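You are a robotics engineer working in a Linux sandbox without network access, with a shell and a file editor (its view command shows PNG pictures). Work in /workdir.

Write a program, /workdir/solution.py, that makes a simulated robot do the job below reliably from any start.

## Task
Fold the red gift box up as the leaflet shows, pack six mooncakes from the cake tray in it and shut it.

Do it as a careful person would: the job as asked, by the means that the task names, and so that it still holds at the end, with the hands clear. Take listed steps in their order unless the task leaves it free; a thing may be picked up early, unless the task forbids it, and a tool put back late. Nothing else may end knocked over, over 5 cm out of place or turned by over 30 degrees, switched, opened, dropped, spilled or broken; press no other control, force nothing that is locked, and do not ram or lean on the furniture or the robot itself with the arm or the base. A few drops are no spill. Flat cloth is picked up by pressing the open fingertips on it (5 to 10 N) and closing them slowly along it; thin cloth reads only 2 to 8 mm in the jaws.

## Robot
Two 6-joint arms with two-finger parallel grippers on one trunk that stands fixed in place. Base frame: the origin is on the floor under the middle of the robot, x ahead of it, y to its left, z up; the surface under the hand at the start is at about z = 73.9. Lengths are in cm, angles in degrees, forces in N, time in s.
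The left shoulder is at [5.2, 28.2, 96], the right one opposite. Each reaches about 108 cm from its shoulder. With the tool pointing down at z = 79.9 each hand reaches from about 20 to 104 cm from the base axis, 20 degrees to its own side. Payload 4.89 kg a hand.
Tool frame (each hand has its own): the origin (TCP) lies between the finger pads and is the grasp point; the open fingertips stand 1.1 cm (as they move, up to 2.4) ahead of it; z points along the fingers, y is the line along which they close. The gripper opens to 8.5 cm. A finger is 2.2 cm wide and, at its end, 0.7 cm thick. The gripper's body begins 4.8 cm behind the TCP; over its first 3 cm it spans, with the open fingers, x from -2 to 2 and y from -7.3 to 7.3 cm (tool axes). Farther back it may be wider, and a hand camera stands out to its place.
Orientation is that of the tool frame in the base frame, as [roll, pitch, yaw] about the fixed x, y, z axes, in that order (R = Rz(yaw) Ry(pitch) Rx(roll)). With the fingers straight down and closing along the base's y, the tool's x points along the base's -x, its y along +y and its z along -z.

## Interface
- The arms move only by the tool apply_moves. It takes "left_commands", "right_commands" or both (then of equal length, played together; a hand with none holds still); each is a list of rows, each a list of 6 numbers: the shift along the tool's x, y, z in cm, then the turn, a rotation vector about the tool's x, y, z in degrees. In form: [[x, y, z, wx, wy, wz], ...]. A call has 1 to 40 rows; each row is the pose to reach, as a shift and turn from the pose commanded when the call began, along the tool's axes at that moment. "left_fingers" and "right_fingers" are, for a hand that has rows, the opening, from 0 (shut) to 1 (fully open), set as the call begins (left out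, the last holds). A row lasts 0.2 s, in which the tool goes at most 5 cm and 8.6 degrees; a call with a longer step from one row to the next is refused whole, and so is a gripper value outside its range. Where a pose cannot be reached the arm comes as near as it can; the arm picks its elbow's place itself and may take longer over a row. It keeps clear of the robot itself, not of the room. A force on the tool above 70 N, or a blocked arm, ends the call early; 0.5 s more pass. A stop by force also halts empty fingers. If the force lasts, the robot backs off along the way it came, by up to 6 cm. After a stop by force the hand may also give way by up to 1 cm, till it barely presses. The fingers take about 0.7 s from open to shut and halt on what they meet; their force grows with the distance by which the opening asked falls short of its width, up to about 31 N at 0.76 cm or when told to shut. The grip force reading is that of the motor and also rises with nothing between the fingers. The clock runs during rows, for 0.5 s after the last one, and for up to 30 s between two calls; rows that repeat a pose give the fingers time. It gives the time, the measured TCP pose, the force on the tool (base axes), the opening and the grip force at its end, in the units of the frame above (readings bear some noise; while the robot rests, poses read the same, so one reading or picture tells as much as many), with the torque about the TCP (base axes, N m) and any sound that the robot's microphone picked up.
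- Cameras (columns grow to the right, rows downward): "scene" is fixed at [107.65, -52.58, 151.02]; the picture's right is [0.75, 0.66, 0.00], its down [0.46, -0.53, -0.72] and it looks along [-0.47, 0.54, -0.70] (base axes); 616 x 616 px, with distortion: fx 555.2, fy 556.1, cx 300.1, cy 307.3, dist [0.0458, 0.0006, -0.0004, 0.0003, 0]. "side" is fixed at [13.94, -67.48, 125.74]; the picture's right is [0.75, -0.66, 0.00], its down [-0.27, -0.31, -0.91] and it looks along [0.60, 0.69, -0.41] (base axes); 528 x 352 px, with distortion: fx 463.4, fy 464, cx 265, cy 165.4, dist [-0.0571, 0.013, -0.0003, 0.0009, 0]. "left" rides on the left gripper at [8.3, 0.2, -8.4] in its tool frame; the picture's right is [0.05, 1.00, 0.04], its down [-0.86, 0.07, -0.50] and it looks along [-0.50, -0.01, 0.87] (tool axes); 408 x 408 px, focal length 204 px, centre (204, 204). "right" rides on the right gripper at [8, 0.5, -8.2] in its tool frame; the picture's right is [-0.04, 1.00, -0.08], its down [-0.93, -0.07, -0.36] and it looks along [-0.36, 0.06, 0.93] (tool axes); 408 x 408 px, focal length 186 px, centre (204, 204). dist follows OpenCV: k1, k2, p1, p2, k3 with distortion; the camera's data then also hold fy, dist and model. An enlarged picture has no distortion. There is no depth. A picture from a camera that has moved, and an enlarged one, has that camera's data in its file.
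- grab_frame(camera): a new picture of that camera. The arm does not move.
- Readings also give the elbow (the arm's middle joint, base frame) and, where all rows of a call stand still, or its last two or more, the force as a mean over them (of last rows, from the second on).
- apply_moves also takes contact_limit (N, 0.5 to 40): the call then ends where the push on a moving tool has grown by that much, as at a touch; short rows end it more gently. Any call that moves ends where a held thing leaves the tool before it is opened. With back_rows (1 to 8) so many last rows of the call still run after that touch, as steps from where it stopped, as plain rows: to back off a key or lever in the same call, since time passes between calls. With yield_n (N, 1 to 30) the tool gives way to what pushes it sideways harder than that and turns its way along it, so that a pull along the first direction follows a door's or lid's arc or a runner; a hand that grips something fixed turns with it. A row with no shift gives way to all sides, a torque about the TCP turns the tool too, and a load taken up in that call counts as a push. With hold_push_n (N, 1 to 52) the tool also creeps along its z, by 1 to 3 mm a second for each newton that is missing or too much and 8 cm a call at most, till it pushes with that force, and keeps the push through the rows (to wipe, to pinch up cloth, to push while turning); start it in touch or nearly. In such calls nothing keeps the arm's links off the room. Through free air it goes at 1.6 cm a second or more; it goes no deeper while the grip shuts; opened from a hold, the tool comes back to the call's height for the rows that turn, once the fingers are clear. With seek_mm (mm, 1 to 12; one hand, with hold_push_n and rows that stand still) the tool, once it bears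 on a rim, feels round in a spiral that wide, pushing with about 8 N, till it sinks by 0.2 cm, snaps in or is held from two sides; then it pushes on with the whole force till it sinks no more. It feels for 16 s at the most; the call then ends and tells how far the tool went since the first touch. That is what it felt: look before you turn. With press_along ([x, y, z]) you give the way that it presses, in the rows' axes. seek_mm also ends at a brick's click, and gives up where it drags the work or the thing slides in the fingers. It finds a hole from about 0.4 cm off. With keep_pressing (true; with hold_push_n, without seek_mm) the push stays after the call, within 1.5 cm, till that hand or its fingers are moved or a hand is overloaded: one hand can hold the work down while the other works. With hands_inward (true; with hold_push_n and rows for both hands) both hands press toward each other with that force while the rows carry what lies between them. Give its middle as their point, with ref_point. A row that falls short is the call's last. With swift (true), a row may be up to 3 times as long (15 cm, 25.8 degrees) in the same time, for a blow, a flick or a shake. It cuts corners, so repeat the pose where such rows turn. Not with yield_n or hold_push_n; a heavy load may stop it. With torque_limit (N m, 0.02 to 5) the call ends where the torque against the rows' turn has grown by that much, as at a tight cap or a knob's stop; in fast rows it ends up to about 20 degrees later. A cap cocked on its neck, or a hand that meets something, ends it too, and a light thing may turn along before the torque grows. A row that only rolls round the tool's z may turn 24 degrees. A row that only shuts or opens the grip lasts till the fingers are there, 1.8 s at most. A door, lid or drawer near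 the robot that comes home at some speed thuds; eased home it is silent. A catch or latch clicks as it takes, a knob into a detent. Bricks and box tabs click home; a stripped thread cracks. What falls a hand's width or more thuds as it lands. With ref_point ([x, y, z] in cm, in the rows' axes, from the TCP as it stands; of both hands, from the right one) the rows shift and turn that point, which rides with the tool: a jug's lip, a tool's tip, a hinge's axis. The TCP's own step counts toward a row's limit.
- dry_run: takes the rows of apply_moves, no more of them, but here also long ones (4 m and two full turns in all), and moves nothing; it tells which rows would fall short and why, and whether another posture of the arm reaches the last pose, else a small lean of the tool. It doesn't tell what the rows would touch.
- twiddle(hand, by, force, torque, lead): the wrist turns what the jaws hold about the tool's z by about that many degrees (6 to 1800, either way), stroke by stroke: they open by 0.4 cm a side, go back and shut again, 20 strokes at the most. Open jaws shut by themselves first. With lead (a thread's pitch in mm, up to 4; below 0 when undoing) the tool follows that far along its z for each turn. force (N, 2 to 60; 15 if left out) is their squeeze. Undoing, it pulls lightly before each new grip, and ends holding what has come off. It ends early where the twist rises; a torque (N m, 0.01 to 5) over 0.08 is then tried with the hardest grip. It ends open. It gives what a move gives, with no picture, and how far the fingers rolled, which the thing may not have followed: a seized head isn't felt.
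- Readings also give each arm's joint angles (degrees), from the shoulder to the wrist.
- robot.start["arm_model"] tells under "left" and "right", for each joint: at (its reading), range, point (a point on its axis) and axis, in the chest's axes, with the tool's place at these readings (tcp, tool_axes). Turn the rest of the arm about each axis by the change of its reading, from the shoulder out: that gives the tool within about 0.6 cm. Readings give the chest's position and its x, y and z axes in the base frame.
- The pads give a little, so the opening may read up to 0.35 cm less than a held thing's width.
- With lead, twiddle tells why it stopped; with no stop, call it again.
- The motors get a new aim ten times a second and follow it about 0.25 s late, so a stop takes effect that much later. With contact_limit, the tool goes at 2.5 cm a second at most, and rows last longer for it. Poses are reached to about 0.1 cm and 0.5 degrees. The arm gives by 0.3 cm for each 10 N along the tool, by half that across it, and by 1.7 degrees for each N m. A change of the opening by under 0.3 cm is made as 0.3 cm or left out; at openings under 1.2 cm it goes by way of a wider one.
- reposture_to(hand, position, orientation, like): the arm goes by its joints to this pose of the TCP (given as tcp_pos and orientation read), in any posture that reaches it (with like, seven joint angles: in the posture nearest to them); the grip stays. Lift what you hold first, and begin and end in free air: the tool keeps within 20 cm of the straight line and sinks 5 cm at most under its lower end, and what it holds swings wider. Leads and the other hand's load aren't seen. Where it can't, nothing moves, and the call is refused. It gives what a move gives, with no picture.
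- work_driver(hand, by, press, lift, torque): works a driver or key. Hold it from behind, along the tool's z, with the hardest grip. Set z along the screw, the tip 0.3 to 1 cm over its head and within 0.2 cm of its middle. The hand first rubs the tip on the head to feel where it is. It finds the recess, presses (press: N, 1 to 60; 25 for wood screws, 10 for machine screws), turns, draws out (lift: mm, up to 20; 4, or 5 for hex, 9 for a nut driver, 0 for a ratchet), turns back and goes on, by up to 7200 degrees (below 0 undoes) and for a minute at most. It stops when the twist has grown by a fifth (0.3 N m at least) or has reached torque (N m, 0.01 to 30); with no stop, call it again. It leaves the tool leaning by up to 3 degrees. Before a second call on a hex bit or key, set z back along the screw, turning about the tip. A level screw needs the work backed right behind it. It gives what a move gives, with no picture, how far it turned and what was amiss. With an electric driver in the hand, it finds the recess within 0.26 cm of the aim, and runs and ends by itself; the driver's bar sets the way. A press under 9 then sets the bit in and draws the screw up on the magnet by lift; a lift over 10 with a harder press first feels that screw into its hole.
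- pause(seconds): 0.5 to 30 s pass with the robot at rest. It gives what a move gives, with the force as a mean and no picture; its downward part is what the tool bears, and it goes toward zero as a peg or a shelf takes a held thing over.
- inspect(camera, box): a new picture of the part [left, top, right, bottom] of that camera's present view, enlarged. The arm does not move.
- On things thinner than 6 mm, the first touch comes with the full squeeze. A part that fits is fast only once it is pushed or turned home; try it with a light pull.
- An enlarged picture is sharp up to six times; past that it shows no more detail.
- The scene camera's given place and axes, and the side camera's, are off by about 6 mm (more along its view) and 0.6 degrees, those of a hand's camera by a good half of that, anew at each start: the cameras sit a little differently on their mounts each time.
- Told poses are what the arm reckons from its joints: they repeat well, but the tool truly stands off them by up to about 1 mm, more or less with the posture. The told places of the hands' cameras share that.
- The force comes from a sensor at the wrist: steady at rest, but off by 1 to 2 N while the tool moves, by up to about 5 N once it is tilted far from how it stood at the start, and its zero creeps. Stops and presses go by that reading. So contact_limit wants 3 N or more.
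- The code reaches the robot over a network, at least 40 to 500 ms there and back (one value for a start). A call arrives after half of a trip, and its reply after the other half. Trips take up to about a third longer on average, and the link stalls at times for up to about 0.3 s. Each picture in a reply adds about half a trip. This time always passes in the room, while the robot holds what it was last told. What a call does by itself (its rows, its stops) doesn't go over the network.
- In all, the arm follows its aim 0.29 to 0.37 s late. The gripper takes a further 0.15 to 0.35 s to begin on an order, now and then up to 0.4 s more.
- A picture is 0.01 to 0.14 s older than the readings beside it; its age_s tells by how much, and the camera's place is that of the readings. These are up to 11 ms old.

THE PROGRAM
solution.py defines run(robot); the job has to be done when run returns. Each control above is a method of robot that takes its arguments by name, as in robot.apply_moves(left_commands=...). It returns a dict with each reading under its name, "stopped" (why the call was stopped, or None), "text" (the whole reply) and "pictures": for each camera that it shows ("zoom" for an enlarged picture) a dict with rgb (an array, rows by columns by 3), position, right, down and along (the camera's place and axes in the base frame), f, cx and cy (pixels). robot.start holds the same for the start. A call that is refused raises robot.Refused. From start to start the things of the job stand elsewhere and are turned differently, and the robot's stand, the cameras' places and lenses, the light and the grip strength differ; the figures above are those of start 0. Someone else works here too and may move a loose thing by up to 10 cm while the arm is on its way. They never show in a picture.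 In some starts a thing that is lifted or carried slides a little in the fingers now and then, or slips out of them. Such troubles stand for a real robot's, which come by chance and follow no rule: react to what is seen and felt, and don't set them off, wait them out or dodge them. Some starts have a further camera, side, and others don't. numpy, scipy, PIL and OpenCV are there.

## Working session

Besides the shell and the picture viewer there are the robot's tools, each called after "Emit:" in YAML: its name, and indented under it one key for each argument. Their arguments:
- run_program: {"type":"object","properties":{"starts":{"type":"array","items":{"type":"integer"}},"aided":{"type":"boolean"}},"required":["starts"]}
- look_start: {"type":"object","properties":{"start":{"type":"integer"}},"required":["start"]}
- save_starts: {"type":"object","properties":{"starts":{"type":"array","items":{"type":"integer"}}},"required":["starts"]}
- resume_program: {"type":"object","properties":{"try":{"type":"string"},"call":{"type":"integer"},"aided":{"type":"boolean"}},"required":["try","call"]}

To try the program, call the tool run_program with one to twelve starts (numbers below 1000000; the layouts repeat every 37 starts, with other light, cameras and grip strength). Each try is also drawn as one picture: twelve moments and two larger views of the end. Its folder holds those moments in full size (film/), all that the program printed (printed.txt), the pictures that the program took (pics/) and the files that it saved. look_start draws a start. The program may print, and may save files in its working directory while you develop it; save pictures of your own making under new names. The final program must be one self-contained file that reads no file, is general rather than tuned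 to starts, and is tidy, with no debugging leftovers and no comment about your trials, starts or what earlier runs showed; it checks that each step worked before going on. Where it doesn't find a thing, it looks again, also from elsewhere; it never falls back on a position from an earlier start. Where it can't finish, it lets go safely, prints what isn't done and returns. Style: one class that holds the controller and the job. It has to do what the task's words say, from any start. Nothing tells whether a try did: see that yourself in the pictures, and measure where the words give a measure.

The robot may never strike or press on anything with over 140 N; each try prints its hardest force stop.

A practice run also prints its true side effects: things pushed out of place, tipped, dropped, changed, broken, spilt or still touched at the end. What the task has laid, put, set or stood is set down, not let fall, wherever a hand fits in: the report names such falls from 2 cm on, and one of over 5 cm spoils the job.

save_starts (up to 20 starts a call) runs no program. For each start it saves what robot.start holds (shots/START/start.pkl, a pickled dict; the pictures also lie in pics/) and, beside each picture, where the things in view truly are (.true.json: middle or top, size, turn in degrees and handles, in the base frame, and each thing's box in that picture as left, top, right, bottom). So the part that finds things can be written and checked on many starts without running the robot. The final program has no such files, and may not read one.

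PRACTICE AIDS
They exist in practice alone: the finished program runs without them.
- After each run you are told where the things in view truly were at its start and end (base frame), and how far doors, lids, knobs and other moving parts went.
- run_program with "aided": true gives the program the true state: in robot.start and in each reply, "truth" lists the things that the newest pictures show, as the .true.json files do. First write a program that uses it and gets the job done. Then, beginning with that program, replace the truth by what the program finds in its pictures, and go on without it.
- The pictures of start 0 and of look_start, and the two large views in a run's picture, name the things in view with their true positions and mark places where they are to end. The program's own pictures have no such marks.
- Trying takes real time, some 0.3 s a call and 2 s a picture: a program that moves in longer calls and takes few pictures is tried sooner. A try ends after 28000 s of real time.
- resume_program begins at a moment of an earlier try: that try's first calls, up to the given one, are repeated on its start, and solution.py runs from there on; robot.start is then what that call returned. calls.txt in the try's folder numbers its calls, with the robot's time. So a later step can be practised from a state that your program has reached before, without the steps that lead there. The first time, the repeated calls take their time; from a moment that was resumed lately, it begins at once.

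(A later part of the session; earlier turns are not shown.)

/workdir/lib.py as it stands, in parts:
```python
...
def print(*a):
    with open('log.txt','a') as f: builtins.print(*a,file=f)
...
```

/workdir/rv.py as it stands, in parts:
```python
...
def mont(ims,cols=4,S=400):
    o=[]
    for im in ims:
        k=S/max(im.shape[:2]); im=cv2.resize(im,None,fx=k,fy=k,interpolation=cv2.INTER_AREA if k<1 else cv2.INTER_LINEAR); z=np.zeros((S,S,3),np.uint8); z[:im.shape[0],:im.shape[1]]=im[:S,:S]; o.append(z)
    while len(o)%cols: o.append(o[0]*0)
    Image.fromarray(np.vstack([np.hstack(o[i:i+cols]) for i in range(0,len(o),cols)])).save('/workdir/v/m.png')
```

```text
truly, at the start (base frame, cm): red gift box middle [70.9, 13.2, 74.7], turned -22.0 degrees; mooncake middle [83.4, -36.5, 76.3], turned -46.0 degrees; red gift box inside top [71.0, 13.3, 74.8], turned -22.0 degrees; mooncake middle [66.5, -26.6, 76.3], turned 130.0 degrees; mooncake middle [77.4, -38.9, 76.3], turned 105.0 degrees; mooncake middle [73.7, -33.1, 76.3], turned 100.0 degrees; mooncake middle [79.7, -28.7, 76.3], turned -40.0 degrees; mooncake middle [73.4, -24.0, 76.3], turned -12.0 degrees; red gift box left front ear middle [55.9, 8.6, 74.7], turned to -0.0 degrees (shut 90.0, open 0.0); red gift box front wall middle [67.3, 4.1, 74.7], turned to -0.0 degrees (shut 90.0, open 0.0); red gift box wall top middle [66.2, 1.5, 74.7], turned to -0.0 degrees (shut 90.0, open 0.0); red gift box left side middle [59.6, 17.8, 74.7], turned to -0.0 degrees (shut 90.0, open 0.0); red gift box inner wall middle [65.2, -1.1, 74.7], turned to -0.0 degrees (shut 90.0, open 0.0); red gift box left back ear middle [63.3, 26.8, 74.7], turned to 0.0 degrees (shut 90.0, open 0.0); red gift box back wall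 middle [74.6, 22.3, 74.7], turned to -0.0 degrees (shut 90.0, open 0.0); red gift box right front ear middle [78.5, -0.5, 74.7], turned to -0.0 degrees (shut 90.0, open 0.0)
truly, at the end (base frame, cm): red gift box middle [69.5, 13.1, 74.7], turned -5.0 degrees; mooncake middle [75.2, 15.3, 76.1], turned -16.0 degrees; red gift box inside top [69.5, 13.2, 74.8], turned -5.0 degrees; mooncake middle [74.8, 9.8, 76.1], turned 125.0 degrees; mooncake middle [69.7, 15.7, 76.1], turned -45.0 degrees; mooncake middle [69.4, 10.3, 76.1], turned 95.0 degrees; mooncake middle [64.4, 16.1, 76.1], turned -50.0 degrees; mooncake middle [64.2, 10.8, 76.1], turned 101.0 degrees; red gift box left back ear middle [63.3, 20.5, 77.3], turned to 91.9 degrees (shut 90.0, open 0.0); cake tray middle [75.5, -31.2, 75.1], turned 34.0 degrees; red gift box back wall middle [70.1, 20.4, 77.3], turned to 87.8 degrees (shut 90.0, open 0.0); red gift box left lid wing middle [60.4, 13.9, 78.1], turned to 90.8 degrees (shut 90.0, open 0.0); red gift box left side middle [60.0, 13.8, 77.3], turned to 89.8 degrees (shut 90.0, open 0.0); red gift box left front ear middle [62.3, 6.6, 77.3], turned to 89.6 degrees (shut 90.0, open 0.0); red gift box lid middle [69.6, 13.6, 80.1], turned to 90.5 degrees (shut 90.0, open 0.0); red gift box wall top middle [69.0, 6.1, 79.9], turned to 94.2 degrees (shut 90.0, open 0.0)
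truly, parts that move: red gift box left front ear turns from 90 (shut) to 0 (open) degrees: -0 at the start, -45.3 to 171.5 on the way, 89.6 at the end; red gift box front wall turns from 90 (shut) to 0 (open) degrees: -0 at the start, -0 to 90.5 on the way, 89.5 at the end; red gift box wall top turns from 90 (shut) to 0 (open) degrees: -0 at the start, -0 to 97.3 on the way, 94.2 at the end; red gift box left side turns from 90 (shut) to 0 (open) degrees: -0 at the start, -0 to 156.1 on the way, 89.8 at the end; red gift box inner wall turns from 90 (shut) to 0 (open) degrees: -0 at the start, -0 to 128.2 on the way, 85 at the end; red gift box left back ear turns from 90 (shut) to 0 (open) degrees: 0 at the start, -45.2 to 171.8 on the way, 91.9 at the end; red gift box back wall turns from 90 (shut) to 0 (open) degrees: -0 at the start, -0.2 to 90.5 on the way, 87.8 at the end; red gift box right front ear turns from 90 (shut) to 0 (open) degrees: -0 at the start, -38.5 to 171.5 on the way, 89.6 at the end
The box is folded, packed with six mooncakes and shut.

start 58291: the program ran to its end; ended at 785 s after 466 calls; force stops 0; side effects: none; picture: runs/060_start58291/film.png
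truly, at the start (base frame, cm): red gift box middle [73.5, 25.9, 75.0], turned 17.0 degrees; mooncake middle [77.9, -35.4, 76.6], turned -140.0 degrees; red gift box inside top [73.5, 26.0, 75.1], turned 17.0 degrees; mooncake middle [78.6, -19.6, 76.6], turned 78.0 degrees; mooncake middle [76.6, -26.7, 76.6], turned -73.0 degrees; mooncake middle [70.2, -35.3, 76.6], turned 147.0 degrees; mooncake middle [68.1, -18.4, 76.6], turned -73.0 degrees; mooncake middle [69.4, -23.7, 76.6], turned -29.0 degrees; red gift box left front ear middle [64.6, 12.9, 75.0], turned to -0.0 degrees (shut 90.0, open 0.0); red gift box left side middle [61.8, 22.4, 75.0], turned to -0.0 degrees (shut 90.0, open 0.0); red gift box front wall middle [76.3, 16.5, 75.0], turned to -0.0 degrees (shut 90.0, open 0.0); red gift box wall top middle [77.1, 13.7, 75.0], turned to -0.0 degrees (shut 90.0, open 0.0); red gift box inner wall middle [77.9, 11.1, 75.0], turned to -0.0 degrees (shut 90.0, open 0.0); red gift box left back ear middle [59.0, 31.8, 75.0], turned to 0.0 degrees (shut 90.0, open 0.0); red gift box back wall middle [70.7, 35.3, 75.0], turned to -0.0 degrees (shut 90.0, open 0.0); red gift box right front ear middle [88.0, 19.9, 75.0], turned to -0.0 degrees (shut 90.0, open 0.0)
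truly, at the end (base frame, cm): red gift box middle [71.8, 15.9, 75.0], turned 7.0 degrees; mooncake middle [77.0, 19.2, 76.4], turned -81.0 degrees; red gift box inside top [71.8, 16.0, 75.1], turned 7.0 degrees; mooncake middle [77.7, 13.9, 76.4], turned 86.0 degrees; mooncake middle [71.6, 18.5, 76.4], turned -22.0 degrees; mooncake middle [72.1, 13.2, 76.4], turned -66.0 degrees; mooncake middle [66.2, 17.8, 76.4], turned 155.0 degrees; mooncake middle [67.2, 12.5, 76.4], turned -133.0 degrees; cake tray middle [73.6, -26.2, 75.4], turned -1.0 degrees; red gift box left back ear middle [64.2, 21.9, 77.6], turned to 89.9 degrees (shut 90.0, open 0.0); red gift box back wall middle [70.9, 23.1, 77.6], turned to 87.6 degrees (shut 90.0, open 0.0); red gift box left lid wing middle [62.7, 14.8, 78.5], turned to 90.6 degrees (shut 90.0, open 0.0); red gift box left side middle [62.3, 14.7, 77.6], turned to 89.1 degrees (shut 90.0, open 0.0); red gift box right back ear middle [77.8, 23.7, 77.6], turned to 89.9 degrees (shut 90.0, open 0.0); red gift box lid middle [71.8, 16.5, 80.5], turned to 89.6 degrees (shut 90.0, open 0.0); red gift box left front ear middle [66.1, 8.1, 77.6], turned to 89.6 degrees (shut 90.0, open 0.0)
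truly, parts that move: red gift box left front ear turns from 90 (shut) to 0 (open) degrees: -0 at the start, -51.5 to 171.2 on the way, 89.6 at the end; red gift box left side turns from 90 (shut) to 0 (open) degrees: -0 at the start, -0 to 157.8 on the way, 89.1 at the end; red gift box front wall turns from 90 (shut) to 0 (open) degrees: -0 at the start, -0 to 90.5 on the way, 89.5 at the end; red gift box wall top turns from 90 (shut) to 0 (open) degrees: -0 at the start, -0 to 88.4 on the way, 84.9 at the end; red gift box inner wall turns from 90 (shut) to 0 (open) degrees: -0 at the start, -0 to 128.6 on the way, 94.2 at the end; red gift box left back ear turns from 90 (shut) to 0 (open) degrees: 0 at the start, -51.4 to 169.5 on the way, 89.9 at the end; red gift box back wall turns from 90 (shut) to 0 (open) degrees: -0 at the start, -0.1 to 90.5 on the way, 87.6 at the end; red gift box right front ear turns from 90 (shut) to 0 (open) degrees: -0 at the start, -39.8 to 169.9 on the way, 89.6 at the end
The box is folded, packed with six mooncakes and shut.

start 63540: the program ran to its end; ended at 975 s after 482 calls; force stops 0; side effects: none; picture: runs/060_start63540/film.png
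truly, at the start (base frame, cm): red gift box middle [75.2, 16.0, 75.0], turned -12.0 degrees; mooncake middle [87.6, -27.7, 76.7], turned -164.0 degrees; red gift box inside top [75.2, 16.1, 75.1], turned -12.0 degrees; mooncake middle [83.3, -19.9, 76.7], turned 35.0 degrees; mooncake middle [80.5, -25.5, 76.7], turned -76.0 degrees; mooncake middle [89.2, -19.1, 76.7], turned 76.0 degrees; mooncake middle [75.7, -16.1, 76.7], turned 82.0 degrees; mooncake middle [74.1, -22.2, 76.7], turned -125.0 degrees; red gift box left side middle [63.2, 18.5, 75.0], turned to 0.0 degrees (shut 90.0, open 0.0); red gift box left back ear middle [65.3, 28.1, 75.0], turned to 0.0 degrees (shut 90.0, open 0.0); red gift box left front ear middle [61.2, 8.8, 75.0], turned to -0.0 degrees (shut 90.0, open 0.0); red gift box back wall middle [77.2, 25.6, 75.0], turned to -0.0 degrees (shut 90.0, open 0.0); red gift box front wall middle [73.2, 6.4, 75.0], turned to -0.0 degrees (shut 90.0, open 0.0); red gift box wall top middle [72.6, 3.6, 75.0], turned to -0.0 degrees (shut 90.0, open 0.0); red gift box inner wall middle [72.0, 0.9, 75.0], turned to -0.0 degrees (shut 90.0, open 0.0); red gift box left lid wing middle [68.2, 37.5, 75.0], turned to 0.0 degrees (shut 90.0, open 0.0)
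truly, at the end (base frame, cm): red gift box middle [72.3, 12.0, 75.0], turned -10.0 degrees; mooncake middle [78.2, 13.9, 76.5], turned 85.0 degrees; red gift box inside top [72.3, 12.1, 75.1], turned -10.0 degrees; mooncake middle [77.2, 8.5, 76.5], turned 25.0 degrees; mooncake middle [72.8, 14.4, 76.5], turned -120.0 degrees; mooncake middle [72.0, 9.3, 76.5], turned 80.0 degrees; mooncake middle [67.5, 15.5, 76.5], turned -70.0 degrees; mooncake middle [66.7, 10.1, 76.5], turned -158.0 degrees; red gift box left back ear middle [66.8, 20.0, 77.6], turned to 92.0 degrees (shut 90.0, open 0.0); red gift box left lid wing middle [63.3, 13.7, 78.4], turned to 92.1 degrees (shut 90.0, open 0.0); red gift box left side middle [62.8, 13.7, 77.6], turned to 89.6 degrees (shut 90.0, open 0.0); red gift box back wall middle [73.6, 19.2, 77.6], turned to 87.8 degrees (shut 90.0, open 0.0); cake tray middle [83.3, -22.0, 75.4], turned 75.0 degrees; red gift box left front ear middle [64.5, 6.3, 77.6], turned to 89.6 degrees (shut 90.0, open 0.0); red gift box wall top middle [71.1, 5.1, 80.2], turned to 92.7 degrees (shut 90.0, open 0.0); red gift box lid middle [72.4, 12.6, 80.4], turned to 90.8 degrees (shut 90.0, open 0.0)
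truly, parts that move: red gift box left side turns from 90 (shut) to 0 (open) degrees: 0 at the start, 0 to 156.9 on the way, 89.6 at the end; red gift box left back ear turns from 90 (shut) to 0 (open) degrees: 0 at the start, -48.3 to 169.4 on the way, 92 at the end; red gift box left front ear turns from 90 (shut) to 0 (open) degrees: -0 at the start, -48.4 to 171.5 on the way, 89.6 at the end; red gift box back wall turns from 90 (shut) to 0 (open) degrees: -0 at the start, -0.2 to 90.5 on the way, 87.8 at the end; red gift box front wall turns from 90 (shut) to 0 (open) degrees: -0 at the start, -0 to 90.6 on the way, 89.5 at the end; red gift box wall top turns from 90 (shut) to 0 (open) degrees: -0 at the start, -0 to 101.9 on the way, 92.7 at the end; red gift box inner wall turns from 90 (shut) to 0 (open) degrees: -0 at the start, -0 to 106.8 on the way, 86.5 at the end; red gift box left lid wing turns from 90 (shut) to 0 (open) degrees: 0 at the start, 0 to 172 on the way, 92.1 at the end
The box is folded, packed with six mooncakes and shut.

start 77126: the program ran to its end; ended at 980 s after 482 calls; force stops 0; side effects: none; picture: runs/060_start77126/film.png
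truly, at the start (base frame, cm): red gift box middle [68.6, 0.8, 73.3], turned 12.0 degrees; mooncake middle [62.3, -26.9, 75.0], turned -153.0 degrees; red gift box inside top [68.5, 0.9, 73.4], turned 12.0 degrees; mooncake middle [58.4, -36.3, 75.0], turned -173.0 degrees; mooncake middle [65.2, -32.5, 75.0], turned -13.0 degrees; mooncake middle [70.1, -39.6, 75.0], turned 80.0 degrees; mooncake middle [54.7, -29.7, 75.0], turned -52.0 degrees; mooncake middle [63.0, -41.4, 75.0], turned -135.0 degrees; red gift box left side middle [56.6, -1.9, 73.3], turned to 0.0 degrees (shut 90.0, open 0.0); red gift box left front ear middle [58.8, -11.5, 73.3], turned to -0.0 degrees (shut 90.0, open 0.0); red gift box left back ear middle [54.6, 7.7, 73.3], turned to 0.0 degrees (shut 90.0, open 0.0); red gift box front wall middle [70.7, -8.8, 73.3], turned to -0.0 degrees (shut 90.0, open 0.0); red gift box back wall middle [66.4, 10.4, 73.3], turned to -0.0 degrees (shut 90.0, open 0.0); red gift box wall top middle [71.3, -11.6, 73.3], turned to -0.0 degrees (shut 90.0, open 0.0); cake tray middle [62.9, -33.8, 73.7], turned -148.0 degrees; red gift box inner wall middle [71.9, -14.3, 73.3], turned to -0.0 degrees (shut 90.0, open 0.0)
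truly, at the end (base frame, cm): red gift box middle [69.3, 0.4, 73.3], turned 11.0 degrees; mooncake middle [74.1, 3.9, 74.8], turned -157.0 degrees; red gift box inside top [69.3, 0.5, 73.4], turned 11.0 degrees; mooncake middle [75.2, -1.1, 74.8], turned -16.0 degrees; mooncake middle [68.8, 2.8, 74.8], turned -55.0 degrees; mooncake middle [69.8, -2.1, 74.8], turned -179.0 degrees; mooncake middle [63.6, 1.6, 74.8], turned 76.0 degrees; mooncake middle [64.7, -3.3, 74.8], turned -138.0 degrees; cake tray middle [62.9, -33.8, 73.7], turned -148.0 degrees; red gift box left front ear middle [64.1, -7.8, 76.0], turned to 89.6 degrees (shut 90.0, open 0.0); red gift box left back ear middle [61.2, 5.8, 76.0], turned to 92.2 degrees (shut 90.0, open 0.0); red gift box back wall middle [67.9, 7.6, 76.0], turned to 87.9 degrees (shut 90.0, open 0.0); red gift box left lid wing middle [60.3, -1.3, 76.7], turned to 92.1 degrees (shut 90.0, open 0.0); red gift box left side middle [59.9, -1.5, 76.0], turned to 89.3 degrees (shut 90.0, open 0.0); red gift box wall top middle [70.7, -6.5, 78.6], turned to 89.6 degrees (shut 90.0, open 0.0); red gift box front wall middle [70.7, -6.7, 76.0], turned to 89.5 degrees (shut 90.0, open 0.0)
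truly, parts that move: red gift box left side turns from 90 (shut) to 0 (open) degrees: 0 at the start, 0 to 156.4 on the way, 89.3 at the end; red gift box left front ear turns from 90 (shut) to 0 (open) degrees: -0 at the start, -45.8 to 170.4 on the way, 89.6 at the end; red gift box left back ear turns from 90 (shut) to 0 (open) degrees: 0 at the start, -45.7 to 171.5 on the way, 92.2 at the end; red gift box front wall turns from 90 (shut) to 0 (open) degrees: -0 at the start, -0 to 90.5 on the way, 89.5 at the end; red gift box back wall turns from 90 (shut) to 0 (open) degrees: -0 at the start, -0.1 to 90.5 on the way, 87.9 at the end; red gift box wall top turns from 90 (shut) to 0 (open) degrees: -0 at the start, -0 to 102.5 on the way, 89.6 at the end; red gift box inner wall turns from 90 (shut) to 0 (open) degrees: -0 at the start, -0 to 107.3 on the way, 89.6 at the end; red gift box right side turns from 90 (shut) to 0 (open) degrees: -0 at the start, -0 to 154.5 on the way, 89.3 at the end
The box is folded, packed with six mooncakes and shut.

start 84659: the program ran to its end; ended at 843 s after 527 calls; force stops 0; side effects: none; picture: runs/060_start84659/film.png
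truly, at the start (base frame, cm): red gift box middle [84.3, 23.2, 73.4], turned 21.0 degrees; mooncake middle [88.7, -12.8, 75.0], turned -16.0 degrees; red gift box inside top [84.3, 23.3, 73.5], turned 21.0 degrees; mooncake middle [91.7, -25.5, 75.0], turned -56.0 degrees; mooncake middle [86.8, -20.2, 75.0], turned 34.0 degrees; mooncake middle [94.5, -17.8, 75.0], turned 100.0 degrees; mooncake middle [99.2, -21.7, 75.0], turned -143.0 degrees; mooncake middle [82.7, -15.4, 75.0], turned 11.0 degrees; red gift box left side middle [72.9, 18.9, 73.4], turned to 0.0 degrees (shut 90.0, open 0.0); red gift box left back ear middle [69.5, 28.0, 73.4], turned to 0.0 degrees (shut 90.0, open 0.0); red gift box left front ear middle [76.4, 9.6, 73.4], turned to -0.0 degrees (shut 90.0, open 0.0); red gift box left lid wing middle [66.9, 37.6, 73.4], turned to 0.0 degrees (shut 90.0, open 0.0); red gift box back wall middle [80.9, 32.4, 73.4], turned to -0.0 degrees (shut 90.0, open 0.0); cake tray middle [90.9, -18.5, 73.9], turned -146.0 degrees; red gift box front wall middle [87.8, 14.0, 73.4], turned to -0.0 degrees (shut 90.0, open 0.0); red gift box wall top middle [88.8, 11.4, 73.4], turned to -0.0 degrees (shut 90.0, open 0.0)
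truly, at the end (base frame, cm): red gift box middle [74.7, 9.3, 73.4], turned 6.0 degrees; mooncake middle [80.0, 12.7, 74.8], turned -62.0 degrees; red gift box inside top [74.7, 9.4, 73.5], turned 6.0 degrees; mooncake middle [80.6, 7.1, 74.8], turned 107.0 degrees; mooncake middle [74.5, 11.8, 74.8], turned 17.0 degrees; mooncake middle [75.2, 6.5, 74.8], turned -10.0 degrees; mooncake middle [69.1, 11.2, 74.8], turned 40.0 degrees; mooncake middle [70.0, 6.1, 74.8], turned -54.0 degrees; red gift box left back ear middle [67.1, 15.5, 76.0], turned to 89.6 degrees (shut 90.0, open 0.0); red gift box back wall middle [73.9, 16.5, 76.0], turned to 89.7 degrees (shut 90.0, open 0.0); red gift box left front ear middle [68.8, 1.6, 76.1], turned to 89.6 degrees (shut 90.0, open 0.0); red gift box left lid wing middle [65.5, 8.3, 76.8], turned to 90.4 degrees (shut 90.0, open 0.0); red gift box left side middle [65.1, 8.2, 76.0], turned to 89.1 degrees (shut 90.0, open 0.0); red gift box wall top middle [75.4, 2.3, 78.7], turned to 85.1 degrees (shut 90.0, open 0.0); red gift box front wall middle [75.5, 2.1, 76.0], turned to 89.5 degrees (shut 90.0, open 0.0); red gift box lid flap middle [75.4, 2.8, 76.7], turned to 90.9 degrees (shut 90.0, open 0.0)
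truly, parts that move: red gift box left side turns from 90 (shut) to 0 (open) degrees: 0 at the start, 0 to 155.9 on the way, 89.1 at the end; red gift box left back ear turns from 90 (shut) to 0 (open) degrees: 0 at the start, -44 to 170 on the way, 89.6 at the end; red gift box left front ear turns from 90 (shut) to 0 (open) degrees: -0 at the start, -44 to 170 on the way, 89.6 at the end; red gift box left lid wing turns from 90 (shut) to 0 (open) degrees: 0 at the start, 0 to 172 on the way, 90.4 at the end; red gift box back wall turns from 90 (shut) to 0 (open) degrees: -0 at the start, -0.2 to 90.5 on the way, 89.7 at the end; red gift box front wall turns from 90 (shut) to 0 (open) degrees: -0 at the start, -0 to 90.5 on the way, 89.5 at the end; red gift box wall top turns from 90 (shut) to 0 (open) degrees: -0 at the start, -0 to 88.2 on the way, 85.1 at the end; red gift box right side turns from 90 (shut) to 0 (open) degrees: 0 at the start, 0 to 154 on the way, 89.1 at the end
The box is folded, packed with six mooncakes and shut.

start 99314: the program ran to its end; ended at 859 s after 481 calls; force stops 0; side effects: none; picture: runs/060_start99314/film.png
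truly, at the start (base frame, cm): red gift box middle [79.2, 1.7, 75.0], turned -28.0 degrees; mooncake middle [81.4, -42.6, 76.6], turned 15.0 degrees; red gift box inside top [79.3, 1.8, 75.1], turned -28.0 degrees; mooncake middle [65.7, -36.9, 76.6], turned 160.0 degrees; mooncake middle [80.4, -36.2, 76.6], turned 141.0 degrees; mooncake middle [72.7, -36.1, 76.6], turned 99.0 degrees; mooncake middle [65.0, -43.6, 76.6], turned 46.0 degrees; mooncake middle [72.2, -44.0, 76.6], turned 128.0 degrees; red gift box left front ear middle [63.8, -1.3, 75.0], turned to -0.0 degrees (shut 90.0, open 0.0); red gift box left side middle [68.5, 7.5, 75.0], turned to 0.0 degrees (shut 90.0, open 0.0); red gift box inner wall middle [71.9, -11.9, 75.0], turned to -0.0 degrees (shut 90.0, open 0.0); cake tray middle [74.1, -40.7, 75.4], turned 90.0 degrees; red gift box wall top middle [73.3, -9.5, 75.0], turned to -0.0 degrees (shut 90.0, open 0.0); red gift box front wall middle [74.6, -7.0, 75.0], turned to -0.0 degrees (shut 90.0, open 0.0); red gift box left back ear middle [73.1, 16.0, 75.0], turned to 0.0 degrees (shut 90.0, open 0.0); red gift box right front ear middle [85.3, -12.8, 75.0], turned to -0.0 degrees (shut 90.0, open 0.0)
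truly, at the end (base frame, cm): red gift box middle [76.2, -4.6, 75.0], turned 3.0 degrees; mooncake middle [81.5, -1.6, 76.4], turned 144.0 degrees; red gift box inside top [76.2, -4.5, 75.1], turned 3.0 degrees; mooncake middle [82.0, -7.1, 76.4], turned 163.0 degrees; mooncake middle [76.2, -1.9, 76.4], turned 101.0 degrees; mooncake middle [76.6, -7.2, 76.4], turned 17.0 degrees; mooncake middle [70.8, -2.3, 76.4], turned 130.0 degrees; mooncake middle [71.0, -7.6, 76.4], turned 49.0 degrees; cake tray middle [74.1, -40.7, 75.4], turned 90.0 degrees; red gift box left front ear middle [69.9, -11.9, 77.6], turned to 89.6 degrees (shut 90.0, open 0.0); red gift box left back ear middle [69.1, 1.9, 77.6], turned to 91.4 degrees (shut 90.0, open 0.0); red gift box wall top middle [76.5, -11.6, 80.2], turned to 92.9 degrees (shut 90.0, open 0.0); red gift box back wall middle [75.9, 2.7, 77.6], turned to 87.8 degrees (shut 90.0, open 0.0); red gift box front wall middle [76.5, -11.9, 77.6], turned to 89.5 degrees (shut 90.0, open 0.0); red gift box lid flap middle [76.5, -11.0, 78.3], turned to 88.9 degrees (shut 90.0, open 0.0); red gift box inner wall middle [76.5, -11.3, 77.6], turned to 86.3 degrees (shut 90.0, open 0.0)
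truly, parts that move: red gift box left front ear turns from 90 (shut) to 0 (open) degrees: -0 at the start, -43.4 to 172 on the way, 89.6 at the end; red gift box left side turns from 90 (shut) to 0 (open) degrees: 0 at the start, 0 to 155.6 on the way, 89.7 at the end; red gift box inner wall turns from 90 (shut) to 0 (open) degrees: -0 at the start, -0 to 127.9 on the way, 86.3 at the end; red gift box wall top turns from 90 (shut) to 0 (open) degrees: -0 at the start, -0 to 96.2 on the way, 92.9 at the end; red gift box front wall turns from 90 (shut) to 0 (open) degrees: -0 at the start, -0 to 90.5 on the way, 89.5 at the end; red gift box left back ear turns from 90 (shut) to 0 (open) degrees: 0 at the start, -43.3 to 171.7 on the way, 91.4 at the end; red gift box right front ear turns from 90 (shut) to 0 (open) degrees: -0 at the start, -36.1 to 171.8 on the way, 89.6 at the end; red gift box back wall turns from 90 (shut) to 0 (open) degrees: -0 at the start, -0.5 to 90.5 on the way, 87.8 at the end
The box is folded, packed with six mooncakes and shut.

start 123457: the program ran to its end; ended at 834 s after 464 calls; force stops 0; side effects: none; picture: runs/060_start123457/film.png
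truly, at the start (base frame, cm): red gift box middle [62.8, 25.2, 74.8], turned 17.0 degrees; mooncake middle [72.7, -14.1, 76.3], turned -62.0 degrees; red gift box inside top [62.8, 25.3, 74.9], turned 17.0 degrees; mooncake middle [68.6, -9.4, 76.3], turned 11.0 degrees; mooncake middle [79.1, -1.0, 76.3], turned -146.0 degrees; mooncake middle [82.9, -7.3, 76.3], turned 93.0 degrees; mooncake middle [72.6, -4.7, 76.3], turned -91.0 degrees; mooncake middle [77.1, -10.1, 76.3], turned 47.0 degrees; red gift box left side middle [51.2, 21.6, 74.8], turned to 0.0 degrees (shut 90.0, open 0.0); red gift box left front ear middle [54.1, 12.2, 74.8], turned to -0.0 degrees (shut 90.0, open 0.0); red gift box front wall middle [65.7, 15.8, 74.8], turned to -0.0 degrees (shut 90.0, open 0.0); red gift box left back ear middle [48.3, 31.0, 74.8], turned to 0.0 degrees (shut 90.0, open 0.0); red gift box wall top middle [66.5, 13.1, 74.8], turned to -0.0 degrees (shut 90.0, open 0.0); red gift box inner wall middle [67.4, 10.4, 74.8], turned to -0.0 degrees (shut 90.0, open 0.0); red gift box back wall middle [60.0, 34.6, 74.8], turned to -0.0 degrees (shut 90.0, open 0.0); red gift box left lid wing middle [46.3, 40.7, 74.8], turned to 0.0 degrees (shut 90.0, open 0.0)
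truly, at the end (base frame, cm): red gift box middle [60.4, 21.1, 74.8], turned 17.0 degrees; mooncake middle [64.8, 25.3, 76.1], turned -89.0 degrees; red gift box inside top [60.4, 21.2, 74.9], turned 17.0 degrees; mooncake middle [66.4, 20.0, 76.1], turned -144.0 degrees; mooncake middle [59.7, 23.7, 76.1], turned -46.0 degrees; mooncake middle [61.3, 18.5, 76.1], turned 19.0 degrees; mooncake middle [54.5, 22.2, 76.1], turned 95.0 degrees; mooncake middle [56.2, 16.9, 76.1], turned -60.0 degrees; red gift box left back ear middle [51.8, 25.6, 77.4], turned to 92.3 degrees (shut 90.0, open 0.0); red gift box back wall middle [58.2, 28.1, 77.4], turned to 87.9 degrees (shut 90.0, open 0.0); red gift box right back ear middle [64.9, 29.7, 77.4], turned to 92.3 degrees (shut 90.0, open 0.0); red gift box left lid wing middle [51.6, 18.5, 78.2], turned to 91.4 degrees (shut 90.0, open 0.0); red gift box lid middle [60.2, 21.6, 80.2], turned to 90.9 degrees (shut 90.0, open 0.0); red gift box left side middle [51.2, 18.3, 77.4], turned to 89.6 degrees (shut 90.0, open 0.0); red gift box right lid wing middle [69.2, 24.0, 78.2], turned to 91.1 degrees (shut 90.0, open 0.0); red gift box right side middle [69.6, 23.9, 77.4], turned to 89.6 degrees (shut 90.0, open 0.0)
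truly, parts that move: red gift box left side turns from 90 (shut) to 0 (open) degrees: 0 at the start, 0 to 157.7 on the way, 89.6 at the end; red gift box left front ear turns from 90 (shut) to 0 (open) degrees: -0 at the start, -50.8 to 171.9 on the way, 89.6 at the end; red gift box front wall turns from 90 (shut) to 0 (open) degrees: -0 at the start, -0 to 90.5 on the way, 89.5 at the end; red gift box left back ear turns from 90 (shut) to 0 (open) degrees: 0 at the start, -50.8 to 170.3 on the way, 92.3 at the end; red gift box wall top turns from 90 (shut) to 0 (open) degrees: -0 at the start, -0 to 101.9 on the way, 93.7 at the end; red gift box inner wall turns from 90 (shut) to 0 (open) degrees: -0 at the start, -0 to 95.8 on the way, 85.5 at the end; red gift box back wall turns from 90 (shut) to 0 (open) degrees: -0 at the start, -0.2 to 90.5 on the way, 87.9 at the end; red gift box left lid wing turns from 90 (shut) to 0 (open) degrees: 0 at the start, 0 to 172 on the way, 91.4 at the end
The box is folded, packed with six mooncakes and shut.

start 250871: the program ran to its end; ended at 799 s after 474 calls; force stops 0; side effects: none; picture: runs/060_start250871/film.png
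truly, at the start (base frame, cm): red gift box middle [75.2, 16.1, 75.0], turned -12.0 degrees; mooncake middle [87.6, -27.7, 76.7], turned -164.0 degrees; red gift box inside top [75.2, 16.2, 75.1], turned -12.0 degrees; mooncake middle [83.3, -19.9, 76.7], turned 35.0 degrees; mooncake middle [80.6, -25.5, 76.7], turned -76.0 degrees; mooncake middle [89.2, -19.1, 76.7], turned 76.0 degrees; mooncake middle [75.7, -16.1, 76.7], turned 82.0 degrees; mooncake middle [74.1, -22.2, 76.7], turned -125.0 degrees; red gift box left side middle [63.2, 18.6, 75.0], turned to 0.0 degrees (shut 90.0, open 0.0); red gift box left front ear middle [61.2, 8.9, 75.0], turned to -0.0 degrees (shut 90.0, open 0.0); red gift box left back ear middle [65.2, 28.1, 75.0], turned to 0.0 degrees (shut 90.0, open 0.0); red gift box front wall middle [73.2, 6.4, 75.0], turned to -0.0 degrees (shut 90.0, open 0.0); red gift box back wall middle [77.2, 25.7, 75.0], turned to -0.0 degrees (shut 90.0, open 0.0); red gift box left lid wing middle [68.2, 37.6, 75.0], turned to 0.0 degrees (shut 90.0, open 0.0); red gift box wall top middle [72.6, 3.7, 75.0], turned to -0.0 degrees (shut 90.0, open 0.0); red gift box inner wall middle [72.0, 0.9, 75.0], turned to -0.0 degrees (shut 90.0, open 0.0)
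truly, at the end (base frame, cm): red gift box middle [72.7, 12.1, 75.0], turned -19.0 degrees; mooncake middle [78.6, 13.0, 76.5], turned 77.0 degrees; red gift box inside top [72.8, 12.2, 75.1], turned -19.0 degrees; mooncake middle [77.0, 7.9, 76.5], turned 15.0 degrees; mooncake middle [73.9, 14.7, 76.5], turned -129.0 degrees; mooncake middle [71.9, 9.5, 76.5], turned 72.0 degrees; mooncake middle [68.5, 16.4, 76.5], turned -78.0 degrees; mooncake middle [66.9, 11.3, 76.5], turned -168.0 degrees; red gift box left back ear middle [68.5, 20.9, 77.6], turned to 91.3 degrees (shut 90.0, open 0.0); red gift box left lid wing middle [64.0, 15.2, 78.6], turned to 90.7 degrees (shut 90.0, open 0.0); red gift box left side middle [63.6, 15.3, 77.6], turned to 89.5 degrees (shut 90.0, open 0.0); cake tray middle [83.3, -21.9, 75.4], turned 75.0 degrees; red gift box back wall middle [75.1, 19.0, 77.6], turned to 87.7 degrees (shut 90.0, open 0.0); red gift box wall top middle [70.5, 5.5, 80.2], turned to 91.6 degrees (shut 90.0, open 0.0); red gift box lid middle [72.9, 12.7, 80.6], turned to 89.0 degrees (shut 90.0, open 0.0); red gift box left front ear middle [64.1, 7.7, 77.6], turned to 89.6 degrees (shut 90.0, open 0.0)
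truly, parts that move: red gift box left side turns from 90 (shut) to 0 (open) degrees: 0 at the start, 0 to 156.8 on the way, 89.5 at the end; red gift box left front ear turns from 90 (shut) to 0 (open) degrees: -0 at the start, -47.6 to 171.9 on the way, 89.6 at the end; red gift box left back ear turns from 90 (shut) to 0 (open) degrees: 0 at the start, -47.5 to 172 on the way, 91.3 at the end; red gift box front wall turns from 90 (shut) to 0 (open) degrees: -0 at the start, -0 to 90.5 on the way, 89.5 at the end; red gift box back wall turns from 90 (shut) to 0 (open) degrees: -0 at the start, -0.2 to 90.5 on the way, 87.7 at the end; red gift box left lid wing turns from 90 (shut) to 0 (open) degrees: 0 at the start, 0 to 172 on the way, 90.7 at the end; red gift box wall top turns from 90 (shut) to 0 (open) degrees: -0 at the start, -0 to 102.4 on the way, 91.6 at the end; red gift box inner wall turns from 90 (shut) to 0 (open) degrees: -0 at the start, -0 to 106.4 on the way, 87.6 at the end
The box is folded, packed with six mooncakes and shut.

start 604213: the program ran to its end; ended at 876 s after 487 calls; force stops 0; side effects: none; picture: runs/060_start604213/film.png
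truly, at the start (base frame, cm): red gift box middle [84.3, 23.2, 73.4], turned 21.0 degrees; mooncake middle [88.7, -12.9, 75.0], turned -16.0 degrees; red gift box inside top [84.3, 23.3, 73.5], turned 21.0 degrees; mooncake middle [91.7, -25.5, 75.0], turned -56.0 degrees; mooncake middle [86.8, -20.2, 75.0], turned 34.0 degrees; mooncake middle [94.5, -17.8, 75.0], turned 100.0 degrees; mooncake middle [99.2, -21.8, 75.0], turned -143.0 degrees; mooncake middle [82.7, -15.5, 75.0], turned 11.0 degrees; red gift box left side middle [72.9, 18.9, 73.4], turned to 0.0 degrees (shut 90.0, open 0.0); red gift box left back ear middle [69.5, 28.0, 73.4], turned to 0.0 degrees (shut 90.0, open 0.0); red gift box left front ear middle [76.5, 9.6, 73.4], turned to -0.0 degrees (shut 90.0, open 0.0); red gift box left lid wing middle [66.9, 37.6, 73.4], turned to 0.0 degrees (shut 90.0, open 0.0)
truly, at the end (base frame, cm): red gift box middle [75.0, 8.8, 73.4], turned 5.0 degrees; mooncake middle [80.4, 12.2, 74.8], turned 135.0 degrees; red gift box inside top [75.0, 9.0, 73.5], turned 5.0 degrees; mooncake middle [80.8, 6.7, 74.8], turned 16.0 degrees; mooncake middle [74.9, 11.5, 74.8], turned -11.0 degrees; mooncake middle [75.3, 6.1, 74.8], turned 39.0 degrees; mooncake middle [69.6, 11.2, 74.8], turned 38.0 degrees; mooncake middle [70.0, 5.5, 74.8], turned -152.0 degrees; red gift box left back ear middle [67.5, 15.1, 76.0], turned to 91.4 degrees (shut 90.0, open 0.0); red gift box left front ear middle [69.0, 1.3, 76.0], turned to 89.6 degrees (shut 90.0, open 0.0); red gift box back wall middle [74.3, 16.1, 76.0], turned to 87.8 degrees (shut 90.0, open 0.0); red gift box left lid wing middle [65.8, 8.1, 76.9], turned to 91.5 degrees (shut 90.0, open 0.0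); red gift box left side middle [65.4, 7.9, 76.0], turned to 89.2 degrees (shut 90.0, open 0.0); red gift box wall top middle [75.6, 1.9, 78.6], turned to 89.1 degrees (shut 90.0, open 0.0); red gift box front wall middle [75.7, 1.6, 76.0], turned to 89.5 degrees (shut 90.0, open 0.0); red gift box lid flap middle [75.6, 2.5, 76.9], turned to 89.3 degrees (shut 90.0, open 0.0)
truly, parts that move: red gift box left side turns from 90 (shut) to 0 (open) degrees: 0 at the start, 0 to 157.1 on the way, 89.2 at the end; red gift box left back ear turns from 90 (shut) to 0 (open) degrees: 0 at the start, -48.3 to 170.5 on the way, 91.4 at the end; red gift box left front ear turns from 90 (shut) to 0 (open) degrees: -0 at the start, -48.4 to 172 on the way, 89.6 at the end; red gift box left lid wing turns from 90 (shut) to 0 (open) degrees: 0 at the start, -0.1 to 172 on the way, 91.5 at the end; red gift box back wall turns from 90 (shut) to 0 (open) degrees: -0 at the start, -0.1 to 90.5 on the way, 87.8 at the end; red gift box front wall turns from 90 (shut) to 0 (open) degrees: -0 at the start, -0 to 90.5 on the way, 89.5 at the end; red gift box right side turns from 90 (shut) to 0 (open) degrees: 0 at the start, 0 to 154.4 on the way, 89.2 at the end; red gift box wall top turns from 90 (shut) to 0 (open) degrees: -0 at the start, -0 to 102 on the way, 89.1 at the end
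The box is folded, packed with six mooncakes and shut.
```

```bash
cd /workdir && python - <<'E'
from rv import *
d='/workdir/runs/060_start1068'
fs=sorted(glob.glob(d+'/pics/*.png'),key=lambda f:int(os.path.basename(f).split('_')[0]))
fs=[f for f in fs if not os.path.basename(f).startswith('000')]
calls=[l.split() for l in open(d+'/calls.txt')]
pc=[c for c in calls if c[3] in('grab_frame','inspect')]
print(len(fs),len(pc))
print(' '.join(f"{c[0]}:{os.path.basename(f)[:-4]}@{float(c[1]):.0f}" for c,f in zip(pc,fs) if 265<int(c[0])<680))
E
```

```text
309 309
291:332_left@498 292:333_right@499 293:334_zoom@499 295:336_right@502 297:338_right@506 335:379_left@573 336:380_right@573 337:381_zoom@574 339:383_right@578 341:385_right@581 379:425_left@652 380:426_right@653 381:427_zoom@653 383:429_right@657 385:431_right@660 421:469_left@723 422:470_right@723 423:471_zoom@723 425:473_right@727 427:475_right@730 463:513_left@790 464:514_right@790 465:515_zoom@790 467:517_right@795 469:519_right@798 514:566_right@880 516:568_right@884 517:569_zoom@884 518:570_left@884 519:571_right@884 520:572_zoom@884 522:574_right@888 526:578_left@894 527:579_right@894 528:580_zoom@894 530:582_right@898 532:584_right@902 533:585_zoom@902 535:587_right@906 537:589_right@910 538:590_zoom@910 541:593_left@913 542:595_right@913 543:596_zoom@913 545:598_left@916 546:599_right@916 548:601_left@920 549:602_right@920 551:604_left@924 552:605_right@924 553:606_scene@925 555:608_scene@928 557:610_left@933 559:612_left@937 560:613_zoom@937 562:615_left@939 564:617_left@943 566:619_left@947 567:620_zoom@948 569:622_left@950 571:624_left@954 573:626_left@958 574:627_zoom@958 576:629_left@960 578:631_left@964 580:633_left@968 581:634_zoom@968 583:636_left@970 585:638_left@974 587:641_left@978 588:642_zoom@978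 590:644_left@981 592:646_left@985 594:648_left@988 595:649_zoom@989 597:651_left@991 599:653_left@995 601:655_left@999 602:656_zoom@999 604:658_left@1002 606:660_left@1006 608:662_left@1010 609:663_zoom@1010 611:665_left@1012 613:667_left@1016 615:669_left@1020 616:670_zoom@1020 618:672_left@1023 620:674_left@1027 622:677_left@1030 623:678_zoom@1031 625:680_left@1033 627:682_left@1037 629:684_left@1041 630:685_zoom@1041 632:687_left@1043 634:689_left@1047 636:691_left@1051 637:692_zoom@1051 639:694_left@1054 641:696_left@1058 643:698_left@1062 644:699_zoom@1062 646:701_left@1064 648:703_left@1068 650:705_left@1072 651:706_zoom@1072 653:708_left@1075 655:710_left@1079 657:712_left@1082 658:713_zoom@1083 660:716_left@1085 662:718_left@1089 664:720_left@1093 665:721_zoom@1093 667:723_left@1096 669:725_left@1100 671:727_left@1103 672:728_zoom@1104 674:730_left@1106 676:732_left@1110 678:734_left@1114 679:735_zoom@1114
```

View /workdir/runs/060_start1068/film.png

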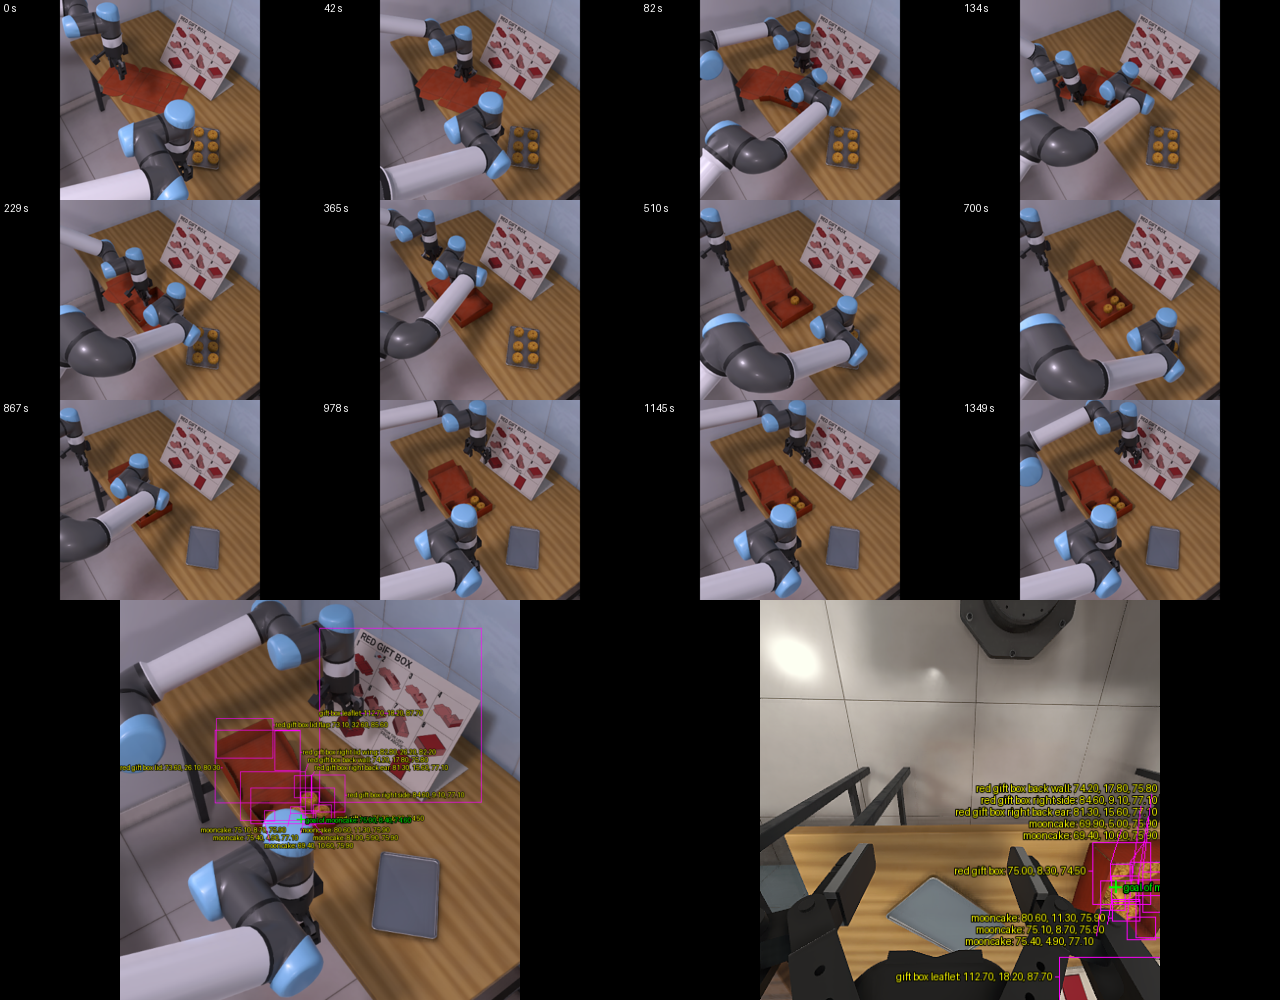

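```bash
cd /workdir && python - <<'E'
from rv import *
d='/workdir/runs/060_start1068/pics/'
mont([np.array(Image.open(d+n+'.png').convert('RGB')) for n in '380_right 426_right 427_zoom 470_right 471_zoom 514_right 566_right 568_right 574_right 579_right 612_left 615_left'.split()],4,380)
E
```

```text
(no output)
```

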